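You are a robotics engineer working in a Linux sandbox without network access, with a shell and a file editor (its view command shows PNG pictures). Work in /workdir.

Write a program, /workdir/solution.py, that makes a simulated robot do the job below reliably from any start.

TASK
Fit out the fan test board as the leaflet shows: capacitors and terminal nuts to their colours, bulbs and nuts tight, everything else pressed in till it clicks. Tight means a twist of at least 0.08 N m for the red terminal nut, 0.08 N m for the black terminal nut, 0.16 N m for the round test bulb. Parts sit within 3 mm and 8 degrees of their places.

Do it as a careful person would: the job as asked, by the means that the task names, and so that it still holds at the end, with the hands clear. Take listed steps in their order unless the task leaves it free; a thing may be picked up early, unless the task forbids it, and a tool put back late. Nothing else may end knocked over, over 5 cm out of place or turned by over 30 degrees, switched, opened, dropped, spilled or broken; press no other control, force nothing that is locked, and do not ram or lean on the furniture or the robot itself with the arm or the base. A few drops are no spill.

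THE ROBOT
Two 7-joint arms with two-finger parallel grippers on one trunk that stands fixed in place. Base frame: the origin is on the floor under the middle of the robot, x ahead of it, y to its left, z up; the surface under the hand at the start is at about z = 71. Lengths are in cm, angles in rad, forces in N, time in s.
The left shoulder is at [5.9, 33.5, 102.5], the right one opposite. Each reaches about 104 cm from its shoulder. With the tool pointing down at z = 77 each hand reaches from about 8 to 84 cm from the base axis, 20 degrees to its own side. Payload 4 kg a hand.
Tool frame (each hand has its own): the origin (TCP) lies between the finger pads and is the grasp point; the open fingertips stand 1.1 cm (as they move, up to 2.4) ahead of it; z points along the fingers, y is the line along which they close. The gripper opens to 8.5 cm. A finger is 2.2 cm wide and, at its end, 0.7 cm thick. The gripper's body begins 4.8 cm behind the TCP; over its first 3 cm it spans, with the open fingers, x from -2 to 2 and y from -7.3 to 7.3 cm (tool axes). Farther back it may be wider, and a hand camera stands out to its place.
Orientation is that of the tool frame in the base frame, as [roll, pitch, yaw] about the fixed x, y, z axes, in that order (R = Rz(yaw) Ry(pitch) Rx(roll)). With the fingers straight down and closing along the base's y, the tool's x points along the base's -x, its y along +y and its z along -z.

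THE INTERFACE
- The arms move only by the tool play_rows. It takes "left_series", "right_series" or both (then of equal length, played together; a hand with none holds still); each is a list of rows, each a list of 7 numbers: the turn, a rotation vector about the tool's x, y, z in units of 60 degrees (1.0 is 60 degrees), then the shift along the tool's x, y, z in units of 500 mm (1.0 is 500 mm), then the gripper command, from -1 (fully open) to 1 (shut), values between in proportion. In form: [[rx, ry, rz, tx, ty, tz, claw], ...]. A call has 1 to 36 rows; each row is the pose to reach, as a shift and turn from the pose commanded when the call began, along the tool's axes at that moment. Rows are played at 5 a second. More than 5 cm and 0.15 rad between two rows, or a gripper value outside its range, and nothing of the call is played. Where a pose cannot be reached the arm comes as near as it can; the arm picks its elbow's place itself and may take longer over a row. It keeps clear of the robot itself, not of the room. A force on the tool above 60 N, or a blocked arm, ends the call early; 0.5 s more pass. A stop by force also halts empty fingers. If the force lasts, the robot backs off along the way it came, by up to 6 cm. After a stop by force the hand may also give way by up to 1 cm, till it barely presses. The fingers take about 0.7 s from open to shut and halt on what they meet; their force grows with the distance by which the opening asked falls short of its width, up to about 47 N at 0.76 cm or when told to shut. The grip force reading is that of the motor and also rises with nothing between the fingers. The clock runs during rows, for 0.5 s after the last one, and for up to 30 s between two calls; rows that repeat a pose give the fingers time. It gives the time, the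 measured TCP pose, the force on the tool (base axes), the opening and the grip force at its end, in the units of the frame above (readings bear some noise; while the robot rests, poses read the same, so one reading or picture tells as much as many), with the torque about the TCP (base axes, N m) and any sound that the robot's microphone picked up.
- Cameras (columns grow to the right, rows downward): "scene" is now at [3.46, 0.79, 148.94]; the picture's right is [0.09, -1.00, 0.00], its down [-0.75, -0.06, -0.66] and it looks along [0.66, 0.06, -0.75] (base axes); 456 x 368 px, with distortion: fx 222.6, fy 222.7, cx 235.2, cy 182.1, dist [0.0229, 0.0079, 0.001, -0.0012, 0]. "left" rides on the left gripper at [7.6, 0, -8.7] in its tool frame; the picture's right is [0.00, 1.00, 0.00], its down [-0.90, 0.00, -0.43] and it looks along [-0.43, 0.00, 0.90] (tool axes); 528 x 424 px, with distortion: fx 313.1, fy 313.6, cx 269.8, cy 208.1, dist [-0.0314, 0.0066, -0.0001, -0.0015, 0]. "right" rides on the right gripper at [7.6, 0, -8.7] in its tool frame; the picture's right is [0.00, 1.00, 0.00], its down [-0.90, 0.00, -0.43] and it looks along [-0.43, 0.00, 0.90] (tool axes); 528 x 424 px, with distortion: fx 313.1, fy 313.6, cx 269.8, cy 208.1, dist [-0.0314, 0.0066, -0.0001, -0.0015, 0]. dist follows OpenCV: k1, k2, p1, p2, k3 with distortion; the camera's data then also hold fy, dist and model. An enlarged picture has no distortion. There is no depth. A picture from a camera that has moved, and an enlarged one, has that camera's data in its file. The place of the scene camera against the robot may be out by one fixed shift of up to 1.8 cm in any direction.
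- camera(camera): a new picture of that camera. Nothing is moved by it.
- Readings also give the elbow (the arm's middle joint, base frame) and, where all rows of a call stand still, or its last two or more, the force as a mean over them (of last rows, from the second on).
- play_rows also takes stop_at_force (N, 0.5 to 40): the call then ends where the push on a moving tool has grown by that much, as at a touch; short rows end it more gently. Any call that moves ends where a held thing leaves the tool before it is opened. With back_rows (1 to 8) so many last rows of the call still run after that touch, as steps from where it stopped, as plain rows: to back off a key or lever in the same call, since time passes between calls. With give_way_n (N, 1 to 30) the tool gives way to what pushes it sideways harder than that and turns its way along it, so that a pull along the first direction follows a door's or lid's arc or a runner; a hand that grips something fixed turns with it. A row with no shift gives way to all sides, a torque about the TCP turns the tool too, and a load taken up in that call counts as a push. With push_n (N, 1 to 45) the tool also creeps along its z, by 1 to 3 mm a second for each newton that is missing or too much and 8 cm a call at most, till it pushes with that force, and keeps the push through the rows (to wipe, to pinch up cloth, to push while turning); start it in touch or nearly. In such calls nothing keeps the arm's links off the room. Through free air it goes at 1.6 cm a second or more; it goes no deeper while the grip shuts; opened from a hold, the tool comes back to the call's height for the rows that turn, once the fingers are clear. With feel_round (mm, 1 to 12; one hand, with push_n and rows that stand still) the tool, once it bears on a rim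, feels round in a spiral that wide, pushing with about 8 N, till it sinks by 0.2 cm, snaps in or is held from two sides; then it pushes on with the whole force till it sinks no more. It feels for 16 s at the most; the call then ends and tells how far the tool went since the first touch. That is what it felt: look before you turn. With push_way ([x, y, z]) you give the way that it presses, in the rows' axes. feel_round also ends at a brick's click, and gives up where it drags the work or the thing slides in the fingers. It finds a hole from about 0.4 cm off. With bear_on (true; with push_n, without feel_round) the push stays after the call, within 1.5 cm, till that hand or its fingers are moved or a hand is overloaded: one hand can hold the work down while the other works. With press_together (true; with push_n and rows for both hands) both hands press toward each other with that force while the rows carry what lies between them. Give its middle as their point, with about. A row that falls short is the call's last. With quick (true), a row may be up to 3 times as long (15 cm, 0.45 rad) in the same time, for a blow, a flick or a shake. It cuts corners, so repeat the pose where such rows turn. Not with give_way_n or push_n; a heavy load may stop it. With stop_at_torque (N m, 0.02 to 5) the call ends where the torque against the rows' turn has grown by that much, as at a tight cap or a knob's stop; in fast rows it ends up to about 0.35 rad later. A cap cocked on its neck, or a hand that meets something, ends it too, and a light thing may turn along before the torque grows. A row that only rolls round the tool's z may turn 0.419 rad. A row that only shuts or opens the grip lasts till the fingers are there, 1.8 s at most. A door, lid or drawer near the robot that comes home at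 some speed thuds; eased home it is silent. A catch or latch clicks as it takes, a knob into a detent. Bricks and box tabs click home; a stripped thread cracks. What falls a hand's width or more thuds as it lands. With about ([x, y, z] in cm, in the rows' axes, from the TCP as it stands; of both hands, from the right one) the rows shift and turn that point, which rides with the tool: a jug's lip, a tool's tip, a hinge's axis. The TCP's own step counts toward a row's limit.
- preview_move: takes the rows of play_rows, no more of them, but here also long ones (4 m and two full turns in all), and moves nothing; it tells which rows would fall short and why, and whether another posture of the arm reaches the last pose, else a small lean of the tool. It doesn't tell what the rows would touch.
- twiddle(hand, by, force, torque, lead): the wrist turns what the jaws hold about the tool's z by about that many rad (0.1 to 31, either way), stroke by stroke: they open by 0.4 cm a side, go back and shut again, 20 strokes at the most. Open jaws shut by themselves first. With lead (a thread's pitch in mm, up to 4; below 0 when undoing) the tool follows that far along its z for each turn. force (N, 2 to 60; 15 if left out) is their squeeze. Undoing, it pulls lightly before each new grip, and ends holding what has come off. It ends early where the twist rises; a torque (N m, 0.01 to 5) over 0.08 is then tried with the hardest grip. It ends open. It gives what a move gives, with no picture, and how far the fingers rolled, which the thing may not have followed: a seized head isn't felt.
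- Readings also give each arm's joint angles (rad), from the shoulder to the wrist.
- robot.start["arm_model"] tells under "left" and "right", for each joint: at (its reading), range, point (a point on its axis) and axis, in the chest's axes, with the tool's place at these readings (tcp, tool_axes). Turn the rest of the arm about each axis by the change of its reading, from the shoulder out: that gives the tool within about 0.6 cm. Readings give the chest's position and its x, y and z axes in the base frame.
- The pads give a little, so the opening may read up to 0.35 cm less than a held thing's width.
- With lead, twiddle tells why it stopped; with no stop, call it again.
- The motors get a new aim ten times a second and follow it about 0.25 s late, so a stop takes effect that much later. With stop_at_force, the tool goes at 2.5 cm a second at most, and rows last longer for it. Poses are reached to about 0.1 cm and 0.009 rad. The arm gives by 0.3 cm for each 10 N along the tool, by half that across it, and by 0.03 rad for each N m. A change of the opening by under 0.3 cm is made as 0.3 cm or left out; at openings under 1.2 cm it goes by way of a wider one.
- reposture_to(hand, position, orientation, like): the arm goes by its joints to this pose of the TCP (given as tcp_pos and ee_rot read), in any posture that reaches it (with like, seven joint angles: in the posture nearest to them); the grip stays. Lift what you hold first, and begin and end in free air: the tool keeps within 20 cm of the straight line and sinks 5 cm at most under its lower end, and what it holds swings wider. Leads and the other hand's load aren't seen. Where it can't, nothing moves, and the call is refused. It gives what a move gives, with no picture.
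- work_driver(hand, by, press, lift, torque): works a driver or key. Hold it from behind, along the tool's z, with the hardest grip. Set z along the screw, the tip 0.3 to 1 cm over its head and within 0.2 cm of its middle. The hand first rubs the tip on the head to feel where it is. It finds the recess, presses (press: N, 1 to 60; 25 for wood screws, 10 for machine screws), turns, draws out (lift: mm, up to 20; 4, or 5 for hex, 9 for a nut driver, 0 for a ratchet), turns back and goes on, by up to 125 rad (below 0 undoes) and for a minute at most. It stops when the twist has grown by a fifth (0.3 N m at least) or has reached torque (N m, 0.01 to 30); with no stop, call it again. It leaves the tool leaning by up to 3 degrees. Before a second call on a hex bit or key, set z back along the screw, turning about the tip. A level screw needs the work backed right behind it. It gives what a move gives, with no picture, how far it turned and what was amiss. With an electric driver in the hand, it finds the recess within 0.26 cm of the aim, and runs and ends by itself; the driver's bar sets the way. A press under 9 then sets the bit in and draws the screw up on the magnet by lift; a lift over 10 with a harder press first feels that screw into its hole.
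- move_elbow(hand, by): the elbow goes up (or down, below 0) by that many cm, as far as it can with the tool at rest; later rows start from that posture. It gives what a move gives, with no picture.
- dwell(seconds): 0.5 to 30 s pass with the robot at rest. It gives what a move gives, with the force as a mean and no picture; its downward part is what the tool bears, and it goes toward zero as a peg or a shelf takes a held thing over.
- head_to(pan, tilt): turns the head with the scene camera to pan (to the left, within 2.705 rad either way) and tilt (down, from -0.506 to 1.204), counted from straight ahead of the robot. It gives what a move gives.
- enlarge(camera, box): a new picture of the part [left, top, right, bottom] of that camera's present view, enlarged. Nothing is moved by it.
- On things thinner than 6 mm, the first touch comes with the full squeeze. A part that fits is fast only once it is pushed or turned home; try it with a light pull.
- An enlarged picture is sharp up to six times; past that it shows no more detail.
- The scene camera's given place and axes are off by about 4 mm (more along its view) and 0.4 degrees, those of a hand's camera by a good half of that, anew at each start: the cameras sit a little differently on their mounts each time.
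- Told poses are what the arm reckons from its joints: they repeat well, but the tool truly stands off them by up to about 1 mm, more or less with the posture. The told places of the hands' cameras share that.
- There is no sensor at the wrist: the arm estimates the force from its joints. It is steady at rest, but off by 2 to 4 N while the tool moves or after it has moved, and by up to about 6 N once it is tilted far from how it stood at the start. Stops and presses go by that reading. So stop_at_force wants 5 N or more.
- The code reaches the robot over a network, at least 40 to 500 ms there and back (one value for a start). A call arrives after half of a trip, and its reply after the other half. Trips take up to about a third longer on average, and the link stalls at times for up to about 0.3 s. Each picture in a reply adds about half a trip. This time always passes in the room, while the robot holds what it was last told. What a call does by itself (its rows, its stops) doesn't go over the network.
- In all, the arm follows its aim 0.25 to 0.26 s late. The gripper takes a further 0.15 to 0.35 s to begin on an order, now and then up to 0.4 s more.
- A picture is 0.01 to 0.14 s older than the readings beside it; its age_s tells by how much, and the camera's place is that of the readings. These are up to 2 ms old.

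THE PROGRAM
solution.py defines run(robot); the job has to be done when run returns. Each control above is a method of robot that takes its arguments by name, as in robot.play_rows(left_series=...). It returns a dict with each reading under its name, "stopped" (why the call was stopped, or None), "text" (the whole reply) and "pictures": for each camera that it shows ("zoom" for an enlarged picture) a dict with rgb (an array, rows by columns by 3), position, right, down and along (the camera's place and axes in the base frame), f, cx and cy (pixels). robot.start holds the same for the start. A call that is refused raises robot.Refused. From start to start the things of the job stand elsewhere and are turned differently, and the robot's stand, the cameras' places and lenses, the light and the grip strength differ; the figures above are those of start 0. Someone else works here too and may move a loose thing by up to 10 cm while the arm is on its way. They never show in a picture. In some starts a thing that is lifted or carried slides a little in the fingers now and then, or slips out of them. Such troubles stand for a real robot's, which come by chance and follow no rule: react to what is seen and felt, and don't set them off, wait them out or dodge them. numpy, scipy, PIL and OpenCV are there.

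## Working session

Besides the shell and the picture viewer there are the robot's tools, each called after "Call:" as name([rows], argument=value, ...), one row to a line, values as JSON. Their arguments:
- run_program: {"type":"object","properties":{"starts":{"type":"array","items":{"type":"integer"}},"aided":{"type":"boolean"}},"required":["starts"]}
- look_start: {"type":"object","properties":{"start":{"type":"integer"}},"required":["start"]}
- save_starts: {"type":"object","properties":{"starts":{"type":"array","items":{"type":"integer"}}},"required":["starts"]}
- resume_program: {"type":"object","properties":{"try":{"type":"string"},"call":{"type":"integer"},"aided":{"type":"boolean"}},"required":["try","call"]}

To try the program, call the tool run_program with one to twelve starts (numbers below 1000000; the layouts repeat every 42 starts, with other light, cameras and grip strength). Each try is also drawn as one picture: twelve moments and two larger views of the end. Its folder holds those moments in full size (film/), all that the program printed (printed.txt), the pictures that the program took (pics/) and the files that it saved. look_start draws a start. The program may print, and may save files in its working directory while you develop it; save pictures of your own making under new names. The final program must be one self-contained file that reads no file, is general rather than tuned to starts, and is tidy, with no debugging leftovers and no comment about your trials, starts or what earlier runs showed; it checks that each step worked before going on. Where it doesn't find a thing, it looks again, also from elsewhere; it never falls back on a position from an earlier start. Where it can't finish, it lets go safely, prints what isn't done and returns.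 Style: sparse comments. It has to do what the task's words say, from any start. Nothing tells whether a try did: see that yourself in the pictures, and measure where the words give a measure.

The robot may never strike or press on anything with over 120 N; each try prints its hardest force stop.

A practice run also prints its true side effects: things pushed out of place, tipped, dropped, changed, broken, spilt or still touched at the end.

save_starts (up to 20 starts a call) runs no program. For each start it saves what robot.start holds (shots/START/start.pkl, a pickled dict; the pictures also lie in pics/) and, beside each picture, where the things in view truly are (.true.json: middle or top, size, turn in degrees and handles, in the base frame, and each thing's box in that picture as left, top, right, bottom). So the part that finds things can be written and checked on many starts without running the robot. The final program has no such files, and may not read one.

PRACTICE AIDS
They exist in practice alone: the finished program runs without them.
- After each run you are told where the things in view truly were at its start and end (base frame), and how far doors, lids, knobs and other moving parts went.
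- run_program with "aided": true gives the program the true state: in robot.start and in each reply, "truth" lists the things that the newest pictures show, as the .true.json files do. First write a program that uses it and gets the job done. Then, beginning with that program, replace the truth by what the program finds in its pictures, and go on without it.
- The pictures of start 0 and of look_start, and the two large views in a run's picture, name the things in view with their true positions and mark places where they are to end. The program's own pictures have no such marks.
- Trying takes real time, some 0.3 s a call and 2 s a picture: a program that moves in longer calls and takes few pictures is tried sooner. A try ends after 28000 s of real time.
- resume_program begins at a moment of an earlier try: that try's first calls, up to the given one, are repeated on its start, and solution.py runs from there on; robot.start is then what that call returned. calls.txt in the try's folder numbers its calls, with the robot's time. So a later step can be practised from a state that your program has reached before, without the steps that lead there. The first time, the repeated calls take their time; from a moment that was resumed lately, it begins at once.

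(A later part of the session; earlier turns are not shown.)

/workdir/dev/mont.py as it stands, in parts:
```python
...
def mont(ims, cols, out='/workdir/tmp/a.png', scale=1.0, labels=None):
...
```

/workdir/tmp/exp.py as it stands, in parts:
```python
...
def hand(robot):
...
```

Call:
run_program(starts=[10,11,12,13,14,15,16,17,18,19], aided=true)

```text
start 10: the program ran to its end; ended at 59 s after 71 calls; force stops 0; side effects: none; picture: runs/014_start10/film.png
truly, at the start (base frame, cm): fan test board middle [70.5, -11.0, 74.7], turned -90.0 degrees; white rocker module middle [66.5, -46.3, 72.9], turned -107.0 degrees; white rocker module middle [61.2, -40.1, 72.9], turned -93.0 degrees; white rocker module middle [66.0, -38.3, 72.9], turned 172.0 degrees; white rocker module middle [69.3, -56.0, 72.4], turned -82.0 degrees; cream regulator module middle [52.8, -41.5, 73.7], turned -42.0 degrees; black regulator knob middle [51.5, -31.6, 72.7], turned 72.0 degrees; red neon lens middle [61.7, -32.4, 72.6], turned 174.0 degrees; white test capacitor middle [80.0, -38.5, 72.2], turned 109.0 degrees; yellow test capacitor middle [90.1, -44.3, 72.2], turned -52.0 degrees; blue test capacitor middle [80.5, -31.2, 72.2], turned -136.0 degrees; porcelain fuse carrier middle [64.8, 27.4, 73.7], turned -90.0 degrees; porcelain fuse carrier middle [64.9, 19.4, 73.7], turned -90.0 degrees; porcelain fuse carrier middle [59.1, 29.0, 72.9], turned -16.0 degrees; black shorting link middle [59.5, 12.0, 72.5], turned -38.0 degrees; black shorting link middle [63.7, 13.8, 72.5], turned 15.0 degrees
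truly, at the end (base frame, cm): fan test board middle [70.5, -11.0, 74.7], turned -90.0 degrees; white rocker module middle [66.5, -46.3, 72.9], turned -107.0 degrees; white rocker module middle [66.0, -38.3, 72.9], turned 172.0 degrees; white rocker module middle [69.3, -56.0, 72.4], turned -82.0 degrees; cream regulator module middle [52.8, -41.5, 73.7], turned -42.0 degrees; black regulator knob middle [51.5, -31.6, 72.7], turned 72.0 degrees; red neon lens middle [61.7, -32.4, 72.6], turned 174.0 degrees; white test capacitor middle [80.0, -38.5, 72.2], turned 109.0 degrees; yellow test capacitor middle [90.1, -44.3, 72.2], turned -52.0 degrees; blue test capacitor middle [80.5, -31.2, 72.2], turned -136.0 degrees; green test capacitor middle [85.2, -54.0, 72.2], turned -36.0 degrees; porcelain fuse carrier middle [64.9, 19.4, 73.7], turned -90.0 degrees; black shorting link middle [59.5, 12.0, 72.5], turned -38.0 degrees; black shorting link middle [63.7, 13.8, 72.5], turned 15.0 degrees; red terminal nut middle [56.8, 20.0, 72.6], turned -6.0 degrees; black terminal nut middle [52.6, 8.4, 72.6], turned -121.0 degrees

start 11: the program ran to its end; ended at 94 s after 71 calls; force stops 0; side effects: none; picture: runs/014_start11/film.png
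truly, at the start (base frame, cm): fan test board middle [55.5, -1.0, 74.7], turned -90.0 degrees; white rocker module middle [36.6, -34.0, 72.9], turned 150.0 degrees; white rocker module middle [49.9, -30.7, 72.9], turned 9.0 degrees; white rocker module middle [43.8, -35.4, 72.9], turned -78.0 degrees; white rocker module middle [40.0, -43.5, 72.9], turned -94.0 degrees; cream regulator module middle [40.6, -23.8, 73.7], turned 81.0 degrees; black regulator knob middle [49.9, -36.3, 72.7], turned 100.0 degrees; red neon lens middle [54.6, -30.7, 72.6], turned 47.0 degrees; white test capacitor middle [61.8, -35.2, 73.0], turned 30.0 degrees; yellow test capacitor middle [59.2, -22.2, 74.1], turned -90.0 degrees; blue test capacitor middle [70.8, -29.6, 72.2], turned -48.0 degrees; green test capacitor middle [69.8, -33.9, 72.2], turned -53.0 degrees; porcelain fuse carrier middle [44.0, 36.7, 72.8], turned 91.0 degrees; porcelain fuse carrier middle [50.6, 30.4, 73.7], turned -88.0 degrees; porcelain fuse carrier middle [50.9, 22.4, 73.7], turned -88.0 degrees; black shorting link middle [38.0, 12.2, 71.7], turned 68.0 degrees
truly, at the end (base frame, cm): fan test board middle [55.5, -1.0, 74.7], turned -90.0 degrees; white rocker module middle [36.6, -34.0, 72.9], turned 150.0 degrees; white rocker module middle [49.9, -30.7, 72.9], turned 9.0 degrees; white rocker module middle [43.8, -35.4, 72.9], turned -78.0 degrees; cream regulator module middle [40.6, -23.8, 73.7], turned 81.0 degrees; black regulator knob middle [49.9, -36.3, 72.7], turned 100.0 degrees; red neon lens middle [54.6, -30.7, 72.6], turned 47.0 degrees; white test capacitor middle [61.8, -35.2, 73.0], turned 30.0 degrees; yellow test capacitor middle [59.2, -22.2, 74.1], turned -90.0 degrees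; blue test capacitor middle [70.8, -29.6, 72.2], turned -48.0 degrees; green test capacitor middle [69.8, -33.9, 72.2], turned -53.0 degrees; porcelain fuse carrier middle [50.9, 22.4, 73.7], turned -88.0 degrees; black shorting link middle [38.0, 12.2, 71.7], turned 68.0 degrees; red terminal nut middle [43.5, 20.2, 72.6], turned -79.0 degrees; black terminal nut middle [38.6, 17.2, 72.6], turned -36.0 degrees; round test bulb middle [43.5, 27.1, 73.6], turned 137.0 degrees

start 12: the program ran to its end; ended at 74 s after 71 calls; force stops 0; side effects: none; picture: runs/014_start12/film.png
truly, at the start (base frame, cm): fan test board middle [70.5, 9.0, 74.7], turned -90.0 degrees; white rocker module middle [53.6, -25.8, 72.9], turned -78.0 degrees; white rocker module middle [67.0, -15.2, 72.9], turned -61.0 degrees; white rocker module middle [63.9, -25.5, 72.9], turned -54.0 degrees; white rocker module middle [69.3, -35.9, 72.6], turned -103.0 degrees; cream regulator module middle [60.5, -18.6, 73.7], turned 98.0 degrees; black regulator knob middle [53.6, -2.1, 71.9], turned 49.0 degrees; red neon lens middle [61.3, -10.6, 72.6], turned 13.0 degrees; white test capacitor middle [74.8, -22.8, 73.0], turned -127.0 degrees; yellow test capacitor middle [72.4, -18.4, 73.0], turned 177.0 degrees; blue test capacitor middle [85.2, -16.8, 72.2], turned 62.0 degrees; green test capacitor middle [76.6, -28.9, 73.0], turned -153.0 degrees; porcelain fuse carrier middle [64.7, 47.5, 73.7], turned -90.0 degrees; porcelain fuse carrier middle [59.8, 43.7, 72.9], turned -36.0 degrees; porcelain fuse carrier middle [64.7, 31.5, 73.7], turned -90.0 degrees; black shorting link middle [60.2, 49.3, 72.5], turned -10.0 degrees
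truly, at the end (base frame, cm): fan test board middle [70.5, 9.0, 74.7], turned -90.0 degrees; white rocker module middle [53.6, -25.8, 72.9], turned -78.0 degrees; white rocker module middle [67.0, -15.2, 72.9], turned -61.0 degrees; white rocker module middle [63.9, -25.5, 72.9], turned -54.0 degrees; white rocker module middle [69.3, -35.9, 72.6], turned -103.0 degrees; cream regulator module middle [60.5, -18.6, 73.7], turned 98.0 degrees; black regulator knob middle [53.6, -2.1, 71.9], turned 49.0 degrees; red neon lens middle [61.3, -10.6, 72.6], turned 13.0 degrees; white test capacitor middle [74.8, -22.8, 73.0], turned -127.0 degrees; yellow test capacitor middle [72.4, -18.4, 73.0], turned 177.0 degrees; blue test capacitor middle [85.2, -16.8, 72.2], turned 62.0 degrees; green test capacitor middle [76.6, -28.9, 73.0], turned -153.0 degrees; porcelain fuse carrier middle [64.7, 47.5, 73.7], turned -90.0 degrees; porcelain fuse carrier middle [59.8, 43.7, 72.9], turned -36.0 degrees; black shorting link middle [60.2, 49.3, 72.5], turned -10.0 degrees; round test bulb middle [50.6, 19.6, 72.8], turned 135.0 degrees

start 13: the program ran to its end; ended at 64 s after 71 calls; force stops 0; side effects: none; picture: runs/014_start13/film.png
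truly, at the start (base frame, cm): fan test board middle [70.5, -1.0, 74.7], turned -90.0 degrees; white rocker module middle [68.2, -38.9, 72.9], turned -84.0 degrees; white rocker module middle [53.2, -10.3, 72.1], turned -177.0 degrees; white rocker module middle [71.8, -26.7, 72.9], turned 103.0 degrees; white rocker module middle [59.6, -42.0, 72.9], turned 164.0 degrees; cream regulator module middle [54.5, -20.8, 73.7], turned 134.0 degrees; black regulator knob middle [60.5, -29.5, 72.7], turned 33.0 degrees; red neon lens middle [67.2, -29.0, 72.6], turned 85.0 degrees; white test capacitor middle [72.5, -32.2, 73.0], turned -74.0 degrees; yellow test capacitor middle [80.5, -25.2, 72.2], turned 88.0 degrees; blue test capacitor middle [85.2, -20.8, 72.2], turned 7.0 degrees; green test capacitor middle [78.7, -20.8, 72.7], turned 32.0 degrees; porcelain fuse carrier middle [60.0, 39.0, 72.9], turned -43.0 degrees; porcelain fuse carrier middle [51.7, 39.6, 72.8], turned 177.0 degrees; porcelain fuse carrier middle [64.7, 21.5, 73.7], turned -90.0 degrees; black shorting link middle [54.9, 10.9, 71.7], turned -149.0 degrees
truly, at the end (base frame, cm): fan test board middle [70.5, -1.0, 74.7], turned -90.0 degrees; white rocker module middle [68.2, -38.9, 72.9], turned -84.0 degrees; white rocker module middle [53.2, -10.3, 72.1], turned -177.0 degrees; white rocker module middle [71.8, -26.7, 72.9], turned 103.0 degrees; white rocker module middle [59.6, -42.0, 72.9], turned 164.0 degrees; cream regulator module middle [54.5, -20.8, 73.7], turned 134.0 degrees; black regulator knob middle [60.5, -29.5, 72.7], turned 33.0 degrees; red neon lens middle [67.2, -29.0, 72.6], turned 85.0 degrees; white test capacitor middle [72.5, -32.2, 73.0], turned -74.0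 degrees; yellow test capacitor middle [80.5, -25.2, 72.2], turned 88.0 degrees; blue test capacitor middle [85.2, -20.8, 72.2], turned 7.0 degrees; green test capacitor middle [78.7, -20.8, 72.7], turned 32.0 degrees; porcelain fuse carrier middle [64.7, 21.5, 73.7], turned -90.0 degrees; black shorting link middle [54.9, 10.9, 71.7], turned -149.0 degrees; black terminal nut middle [59.1, 20.1, 72.6], turned -93.0 degrees; round test bulb middle [53.8, 19.6, 73.6], turned -157.0 degrees

start 14: the program ran to its end; ended at 72 s after 71 calls; force stops 0; side effects: none; picture: runs/014_start14/film.png
truly, at the start (base frame, cm): fan test board middle [60.5, -1.0, 74.7], turned -90.0 degrees; white rocker module middle [57.4, -34.5, 72.9], turned 92.0 degrees; white rocker module middle [43.8, -31.4, 72.9], turned 163.0 degrees; white rocker module middle [61.0, -28.1, 72.9], turned 82.0 degrees; white rocker module middle [45.6, -42.8, 72.9], turned -120.0 degrees; cream regulator module middle [47.7, -25.4, 73.7], turned -2.0 degrees; black regulator knob middle [50.1, -33.0, 72.7], turned 161.0 degrees; red neon lens middle [55.3, -21.6, 72.6], turned 177.0 degrees; white test capacitor middle [67.3, -29.5, 73.0], turned -36.0 degrees; yellow test capacitor middle [70.5, -34.9, 72.2], turned -47.0 degrees; blue test capacitor middle [63.3, -23.5, 73.0], turned 163.0 degrees; green test capacitor middle [70.5, -21.6, 72.2], turned -38.0 degrees; porcelain fuse carrier middle [54.7, 37.5, 73.7], turned -90.0 degrees; porcelain fuse carrier middle [52.3, 32.1, 73.0], turned 45.0 degrees; porcelain fuse carrier middle [43.6, 16.1, 72.6], turned -90.0 degrees; black shorting link middle [46.2, 39.0, 73.6], turned -90.0 degrees
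truly, at the end (base frame, cm): fan test board middle [60.5, -1.0, 74.7], turned -90.0 degrees; white rocker module middle [57.4, -34.5, 72.9], turned 92.0 degrees; white rocker module middle [43.8, -31.4, 72.9], turned 163.0 degrees; white rocker module middle [61.0, -28.1, 72.9], turned 82.0 degrees; cream regulator module middle [47.7, -25.4, 73.7], turned -2.0 degrees; black regulator knob middle [50.1, -33.0, 72.7], turned 161.0 degrees; red neon lens middle [55.3, -21.6, 72.6], turned 177.0 degrees; white test capacitor middle [67.3, -29.5, 73.0], turned -36.0 degrees; yellow test capacitor middle [70.5, -34.9, 72.2], turned -47.0 degrees; blue test capacitor middle [63.3, -23.5, 73.0], turned 163.0 degrees; green test capacitor middle [70.5, -21.6, 72.2], turned -38.0 degrees; porcelain fuse carrier middle [54.7, 37.5, 73.7], turned -90.0 degrees; porcelain fuse carrier middle [52.3, 32.1, 73.0], turned 45.0 degrees; porcelain fuse carrier middle [43.6, 16.1, 72.6], turned -90.0 degrees; black shorting link middle [42.7, 33.1, 72.5], turned 97.0 degrees; red terminal nut middle [50.1, 25.1, 72.6], turned 34.0 degrees

start 15: the program ran to its end; ended at 94 s after 71 calls; force stops 0; side effects: none; picture: runs/014_start15/film.png
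truly, at the start (base frame, cm): fan test board middle [70.5, -6.0, 74.7], turned -90.0 degrees; white rocker module middle [69.1, -26.4, 72.9], turned 103.0 degrees; white rocker module middle [68.0, -37.8, 72.9], turned -32.0 degrees; white rocker module middle [60.6, -44.2, 72.9], turned 79.0 degrees; white rocker module middle [61.8, -49.3, 72.9], turned -86.0 degrees; cream regulator module middle [52.8, -19.9, 72.9], turned -76.0 degrees; black regulator knob middle [55.7, -30.8, 72.7], turned 48.0 degrees; red neon lens middle [70.5, -31.5, 72.6], turned -132.0 degrees; white test capacitor middle [84.3, -39.9, 72.2], turned 20.0 degrees; yellow test capacitor middle [75.5, -37.7, 73.0], turned 102.0 degrees; blue test capacitor middle [74.2, -45.8, 74.1], turned -90.0 degrees; green test capacitor middle [80.5, -32.1, 72.2], turned -24.0 degrees; porcelain fuse carrier middle [60.8, 13.5, 72.8], turned -107.0 degrees; porcelain fuse carrier middle [64.5, 22.1, 72.8], turned -81.0 degrees; porcelain fuse carrier middle [54.8, 10.1, 72.5], turned -86.0 degrees; black shorting link middle [57.9, 34.2, 73.6], turned -86.0 degrees
truly, at the end (base frame, cm): fan test board middle [70.5, -6.0, 74.7], turned -90.0 degrees; white rocker module middle [69.1, -26.4, 72.9], turned 103.0 degrees; white rocker module middle [68.0, -37.8, 72.9], turned -32.0 degrees; white rocker module middle [60.6, -44.2, 72.9], turned 79.0 degrees; white rocker module middle [61.8, -49.3, 72.9], turned -86.0 degrees; cream regulator module middle [52.8, -19.9, 72.9], turned -76.0 degrees; black regulator knob middle [55.7, -30.8, 72.7], turned 48.0 degrees; red neon lens middle [70.5, -31.5, 72.6], turned -132.0 degrees; white test capacitor middle [84.3, -39.9, 72.2], turned 20.0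 degrees; yellow test capacitor middle [75.5, -37.7, 73.0], turned 102.0 degrees; blue test capacitor middle [74.2, -45.8, 74.1], turned -90.0 degrees; green test capacitor middle [80.5, -32.1, 72.2], turned -24.0 degrees; porcelain fuse carrier middle [60.8, 13.5, 72.8], turned -107.0 degrees; porcelain fuse carrier middle [64.5, 22.1, 72.8], turned -81.0 degrees; porcelain fuse carrier middle [54.8, 10.1, 72.5], turned -86.0 degrees; black terminal nut middle [54.3, 18.3, 72.6], turned 45.0 degrees

start 16: the program ran to its end; ended at 93 s after 71 calls; force stops 0; side effects: none; picture: runs/014_start16/film.png
truly, at the start (base frame, cm): fan test board middle [65.5, -1.0, 74.7], turned -90.0 degrees; white rocker module middle [46.4, -28.7, 72.9], turned 164.0 degrees; white rocker module middle [66.5, -20.4, 72.9], turned 74.0 degrees; white rocker module middle [49.4, -10.5, 72.1], turned 86.0 degrees; white rocker module middle [46.3, -40.3, 72.9], turned 136.0 degrees; cream regulator module middle [48.0, -16.6, 73.3], turned -108.0 degrees; black regulator knob middle [50.7, -34.3, 72.7], turned -116.0 degrees; red neon lens middle [56.9, -22.1, 72.6], turned 9.0 degrees; white test capacitor middle [67.4, -38.3, 73.0], turned 108.0 degrees; yellow test capacitor middle [82.9, -32.4, 72.2], turned -55.0 degrees; blue test capacitor middle [74.8, -34.4, 72.6], turned -46.0 degrees; green test capacitor middle [80.5, -21.5, 72.2], turned -26.0 degrees; porcelain fuse carrier middle [54.8, 37.3, 72.8], turned -14.0 degrees; porcelain fuse carrier middle [48.8, 32.1, 72.8], turned -97.0 degrees; porcelain fuse carrier middle [57.1, 27.9, 73.0], turned 76.0 degrees; black shorting link middle [55.3, 32.5, 72.5], turned 41.0 degrees
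truly, at the end (base frame, cm): fan test board middle [65.5, -1.0, 74.7], turned -90.0 degrees; white rocker module middle [46.4, -28.7, 72.9], turned 164.0 degrees; white rocker module middle [66.5, -20.4, 72.9], turned 74.0 degrees; white rocker module middle [49.4, -10.5, 72.1], turned 86.0 degrees; cream regulator module middle [48.0, -16.6, 73.3], turned -108.0 degrees; black regulator knob middle [50.7, -34.3, 72.7], turned -116.0 degrees; red neon lens middle [56.9, -22.1, 72.6], turned 9.0 degrees; white test capacitor middle [67.4, -38.3, 73.0], turned 108.0 degrees; yellow test capacitor middle [82.9, -32.4, 72.2], turned -55.0 degrees; blue test capacitor middle [74.8, -34.4, 72.6], turned -46.0 degrees; green test capacitor middle [80.5, -21.5, 72.2], turned -26.0 degrees; black shorting link middle [48.0, 11.0, 71.7], turned 176.0 degrees; black terminal nut middle [49.2, 20.7, 72.2], turned -16.0 degrees; round test bulb middle [69.8, 38.2, 75.6], turned -94.0 degrees; module board middle [59.2, -31.5, 71.9], turned -90.0 degrees; test board leaflet middle [95.6, -4.8, 84.4], turned -90.0 degrees

start 17: the program ran to its end; ended at 71 s after 71 calls; force stops 0; side effects: none; picture: runs/014_start17/film.png
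truly, at the start (base frame, cm): fan test board middle [70.5, -6.0, 74.7], turned -90.0 degrees; white rocker module middle [51.6, -42.3, 72.9], turned -175.0 degrees; white rocker module middle [51.5, -36.4, 72.9], turned 152.0 degrees; white rocker module middle [61.6, -30.5, 72.9], turned -6.0 degrees; white rocker module middle [65.2, -46.6, 72.9], turned -173.0 degrees; cream regulator module middle [55.1, -22.3, 73.4], turned -171.0 degrees; black regulator knob middle [60.5, -35.7, 72.7], turned -74.0 degrees; red neon lens middle [59.7, -43.9, 72.6], turned 39.0 degrees; white test capacitor middle [73.7, -34.2, 73.0], turned 89.0 degrees; yellow test capacitor middle [80.2, -41.4, 72.2], turned -73.0 degrees; blue test capacitor middle [85.5, -25.1, 72.2], turned -105.0 degrees; green test capacitor middle [80.3, -32.0, 72.2], turned 64.0 degrees; porcelain fuse carrier middle [65.1, 32.7, 73.7], turned -91.0 degrees; porcelain fuse carrier middle [61.4, 21.9, 72.8], turned -48.0 degrees; porcelain fuse carrier middle [54.8, 23.0, 72.8], turned 104.0 degrees; black shorting link middle [55.7, 33.3, 73.6], turned 178.0 degrees
truly, at the end (base frame, cm): fan test board middle [70.5, -6.0, 74.7], turned -90.0 degrees; white rocker module middle [51.6, -42.3, 72.9], turned -175.0 degrees; white rocker module middle [51.5, -36.4, 72.9], turned 152.0 degrees; white rocker module middle [61.6, -30.5, 72.9], turned -6.0 degrees; white rocker module middle [65.2, -46.6, 72.9], turned -173.0 degrees; cream regulator module middle [55.1, -22.3, 73.4], turned -171.0 degrees; black regulator knob middle [60.5, -35.7, 72.7], turned -74.0 degrees; white test capacitor middle [73.7, -34.2, 73.0], turned 89.0 degrees; yellow test capacitor middle [80.2, -41.4, 72.2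], turned -73.0 degrees; blue test capacitor middle [85.5, -25.1, 72.2], turned -105.0 degrees; green test capacitor middle [80.3, -32.0, 72.2], turned 64.0 degrees; porcelain fuse carrier middle [61.4, 21.9, 72.8], turned -48.0 degrees; porcelain fuse carrier middle [54.8, 23.0, 72.8], turned 104.0 degrees; black terminal nut middle [52.4, 16.5, 72.6], turned 35.0 degrees; round test bulb middle [58.0, 16.4, 73.6], turned 91.0 degrees; module board middle [64.2, -36.5, 71.9], turned -90.0 degrees

start 18: the program ran to its end; ended at 76 s after 71 calls; force stops 0; side effects: none; picture: runs/014_start18/film.png
truly, at the start (base frame, cm): fan test board middle [70.5, 9.0, 74.7], turned -90.0 degrees; white rocker module middle [59.2, -16.5, 72.9], turned -132.0 degrees; white rocker module middle [51.7, -23.0, 72.9], turned 155.0 degrees; white rocker module middle [66.1, -15.0, 72.9], turned -177.0 degrees; white rocker module middle [66.2, -30.8, 73.3], turned -90.0 degrees; cream regulator module middle [53.2, -6.5, 73.3], turned 69.0 degrees; black regulator knob middle [60.2, -21.2, 72.7], turned -1.0 degrees; red neon lens middle [52.3, -27.3, 72.6], turned 52.0 degrees; white test capacitor middle [76.0, -28.2, 73.0], turned 156.0 degrees; yellow test capacitor middle [76.7, -23.3, 73.0], turned 128.0 degrees; blue test capacitor middle [87.4, -15.8, 72.2], turned -82.0 degrees; green test capacitor middle [81.5, -16.9, 72.2], turned -119.0 degrees; porcelain fuse carrier middle [62.1, 28.3, 72.8], turned -94.0 degrees; porcelain fuse carrier middle [55.2, 37.5, 72.8], turned 169.0 degrees; porcelain fuse carrier middle [65.4, 32.2, 73.7], turned -90.0 degrees; black shorting link middle [54.2, 20.9, 71.7], turned 38.0 degrees
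truly, at the end (base frame, cm): fan test board middle [70.5, 9.0, 74.7], turned -90.0 degrees; white rocker module middle [59.2, -16.5, 72.9], turned -132.0 degrees; white rocker module middle [51.7, -23.0, 72.9], turned 155.0 degrees; white rocker module middle [66.1, -15.0, 72.9], turned -177.0 degrees; white rocker module middle [66.2, -30.8, 73.3], turned -90.0 degrees; cream regulator module middle [53.2, -6.5, 73.3], turned 69.0 degrees; black regulator knob middle [60.2, -21.2, 72.7], turned -1.0 degrees; red neon lens middle [52.3, -27.3, 72.6], turned 52.0 degrees; white test capacitor middle [76.0, -28.2, 73.0], turned 156.0 degrees; yellow test capacitor middle [76.7, -23.3, 73.0], turned 128.0 degrees; blue test capacitor middle [87.4, -15.8, 72.2], turned -82.0 degrees; green test capacitor middle [81.5, -16.9, 72.2], turned -119.0 degrees; porcelain fuse carrier middle [62.1, 28.3, 72.8], turned -94.0 degrees; porcelain fuse carrier middle [65.4, 32.2, 73.7], turned -90.0 degrees; black shorting link middle [54.2, 20.9, 71.7], turned 38.0 degrees; black shorting link middle [56.0, 31.9, 72.5], turned -93.0 degrees

start 19: the program ran to its end; ended at 66 s after 71 calls; force stops 0; side effects: none; picture: runs/014_start19/film.png
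truly, at the start (base frame, cm): fan test board middle [60.5, 4.0, 74.7], turned -90.0 degrees; white rocker module middle [57.4, -18.9, 72.9], turned -124.0 degrees; white rocker module middle [56.2, -23.4, 73.3], turned -90.0 degrees; white rocker module middle [52.0, -29.6, 72.9], turned 161.0 degrees; white rocker module middle [58.0, -37.8, 72.9], turned 93.0 degrees; cream regulator module middle [47.0, -20.4, 73.7], turned 13.0 degrees; black regulator knob middle [43.8, -10.9, 71.9], turned 106.0 degrees; red neon lens middle [42.9, -29.1, 72.6], turned -149.0 degrees; white test capacitor middle [62.6, -17.4, 73.0], turned -164.0 degrees; yellow test capacitor middle [69.9, -25.4, 72.2], turned 104.0 degrees; blue test capacitor middle [73.6, -16.1, 72.2], turned 140.0 degrees; green test capacitor middle [73.8, -35.4, 72.2], turned -85.0 degrees; porcelain fuse carrier middle [44.0, 27.3, 72.8], turned -152.0 degrees; porcelain fuse carrier middle [43.2, 33.8, 72.8], turned -76.0 degrees; porcelain fuse carrier middle [50.3, 35.0, 72.9], turned 122.0 degrees; black shorting link middle [46.2, 44.0, 73.6], turned -90.0 degrees
truly, at the end (base frame, cm): fan test board middle [60.5, 4.0, 74.7], turned -90.0 degrees; white rocker module middle [57.4, -18.9, 72.9], turned -124.0 degrees; white rocker module middle [56.2, -23.4, 73.3], turned -90.0 degrees; white rocker module middle [52.0, -29.6, 72.9], turned 161.0 degrees; white rocker module middle [58.0, -37.8, 72.9], turned 93.0 degrees; cream regulator module middle [47.0, -20.4, 73.7], turned 13.0 degrees; black regulator knob middle [43.8, -10.9, 71.9], turned 106.0 degrees; red neon lens middle [42.9, -29.1, 72.6], turned -149.0 degrees; white test capacitor middle [62.6, -17.4, 73.0], turned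 -164.0 degrees; yellow test capacitor middle [69.9, -25.4, 72.2], turned 104.0 degrees; blue test capacitor middle [73.6, -16.1, 72.2], turned 140.0 degrees; green test capacitor middle [73.8, -35.4, 72.2], turned -85.0 degrees; porcelain fuse carrier middle [44.0, 27.3, 72.8], turned -152.0 degrees; porcelain fuse carrier middle [43.2, 33.8, 72.8], turned -76.0 degrees; porcelain fuse carrier middle [50.3, 35.0, 72.9], turned 122.0 degrees; black shorting link middle [50.1, 28.8, 72.5], turned 179.0 degrees
```

```bash
cd /workdir
grep -h "reach\|stopped" runs/014*/log.txt | cut -c1-200; python3 - <<'EOF'
import pickle,glob,numpy as np,collections
seen=collections.defaultdict(list)
for k in range(20):
    d=pickle.load(open(glob.glob(f'/workdir/runs/01[34]_start{k}/survey.pkl')[0],'rb'))
    th={}
    for tl in [d['start']['truth']]+d['truth']:
        for t in tl:
            key=(t['name'],)+tuple(np.round(np.array(t['centre'])/2).astype(int))
            if not any(n==t['name'] and np.linalg.norm(np.array(c['centre'])-t['centre'])<1 for (n,_),c in th.items()): th[(t['name'],len(th))]=t
    B=np.array(d['start']['truth'][0]['centre'])
    print(k,B[:2],len(th),end=' | ')
    for (n,_),t in th.items():
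        if not any(w in n for w in('rocker','regulator','neon','capacitor','carrier','shorting','nut','bulb','fan test')): seen[n].append((k,(np.array(t['centre'])-[*B[:2],0]).round(1).tolist(),t['size'],t['yaw'],t['tilt'],t['foot_top_z']))
print()
for n,v in seen.items():
    print(n,len(v))
    for x in v[:5]: print('  ',x)
EOF
```

```text
0 [60.5 -1. ] 18 | 1 [70.5  4. ] 18 | 2 [55.5  9. ] 19 | 3 [70.5 -1. ] 17 | 4 [70.5 -1. ] 19 | 5 [65.5  9. ] 19 | 6 [65.5 -6. ] 21 | 7 [ 55.5 -11. ] 21 | 8 [55.5 -6. ] 20 | 9 [65.5 -1. ] 18 | 10 [ 70.5 -11. ] 19 | 11 [55.5 -1. ] 22 | 12 [70.5  9. ] 16 | 13 [70.5 -1. ] 17 | 14 [60.5 -1. ] 20 | 15 [70.5 -6. ] 17 | 16 [65.5 -1. ] 19 | 17 [70.5 -6. ] 19 | 18 [70.5  9. ] 16 | 19 [60.5  4. ] 19 | 
lamp and fuse board 1
   (11, [-5.4, 31.4, 72.4], [25.5, 27.0, 2.8], -88.0, 0, [71.0, 73.8])
```

```bash
cd /workdir; mkdir -p data; for k in $(seq 0 19); do cp runs/01[34]_start$k/survey.pkl data/s$k.pkl; done; cat > dev/ds.py <<'EOF'
import pickle,numpy as np
def load(k):
    d=pickle.load(open(f'/workdir/data/s{k}.pkl','rb')); th=[]
    for tl in [d['start']['truth']]+d['truth']:
        for t in tl:
            if not any(c['name']==t['name'] and np.linalg.norm(np.array(c['centre'])-t['centre'])<1 for c in th): th.append(t)
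    d['things']=th; d['B']=np.array(d['start']['truth'][0]['centre']); return d
EOF
python3 - <<'EOF'
import sys; sys.path.insert(0,'dev')
from ds import *; from mont import mont
for k in range(20):
    d=load(k)
    for t in d['things']:
        if t['name'] in('module board','test board leaflet','lamp and fuse board'): print(k,t['name'],(np.array(t['centre'])-[*d['B'][:2],0]).round(1),t['size'],t['yaw'],t['tilt'],t['foot_top_z'])
d=load(16)
mont([v['pics'][0]['rgb'][...,::-1] for v in d['views']],4,scale=0.8,labels=[str(v['tag']) for v in d['views']])
EOF
```

```text
11 lamp and fuse board [-5.4 31.4 72.4] [25.5, 27.0, 2.8] -88.0 0 [71.0, 73.8]
```

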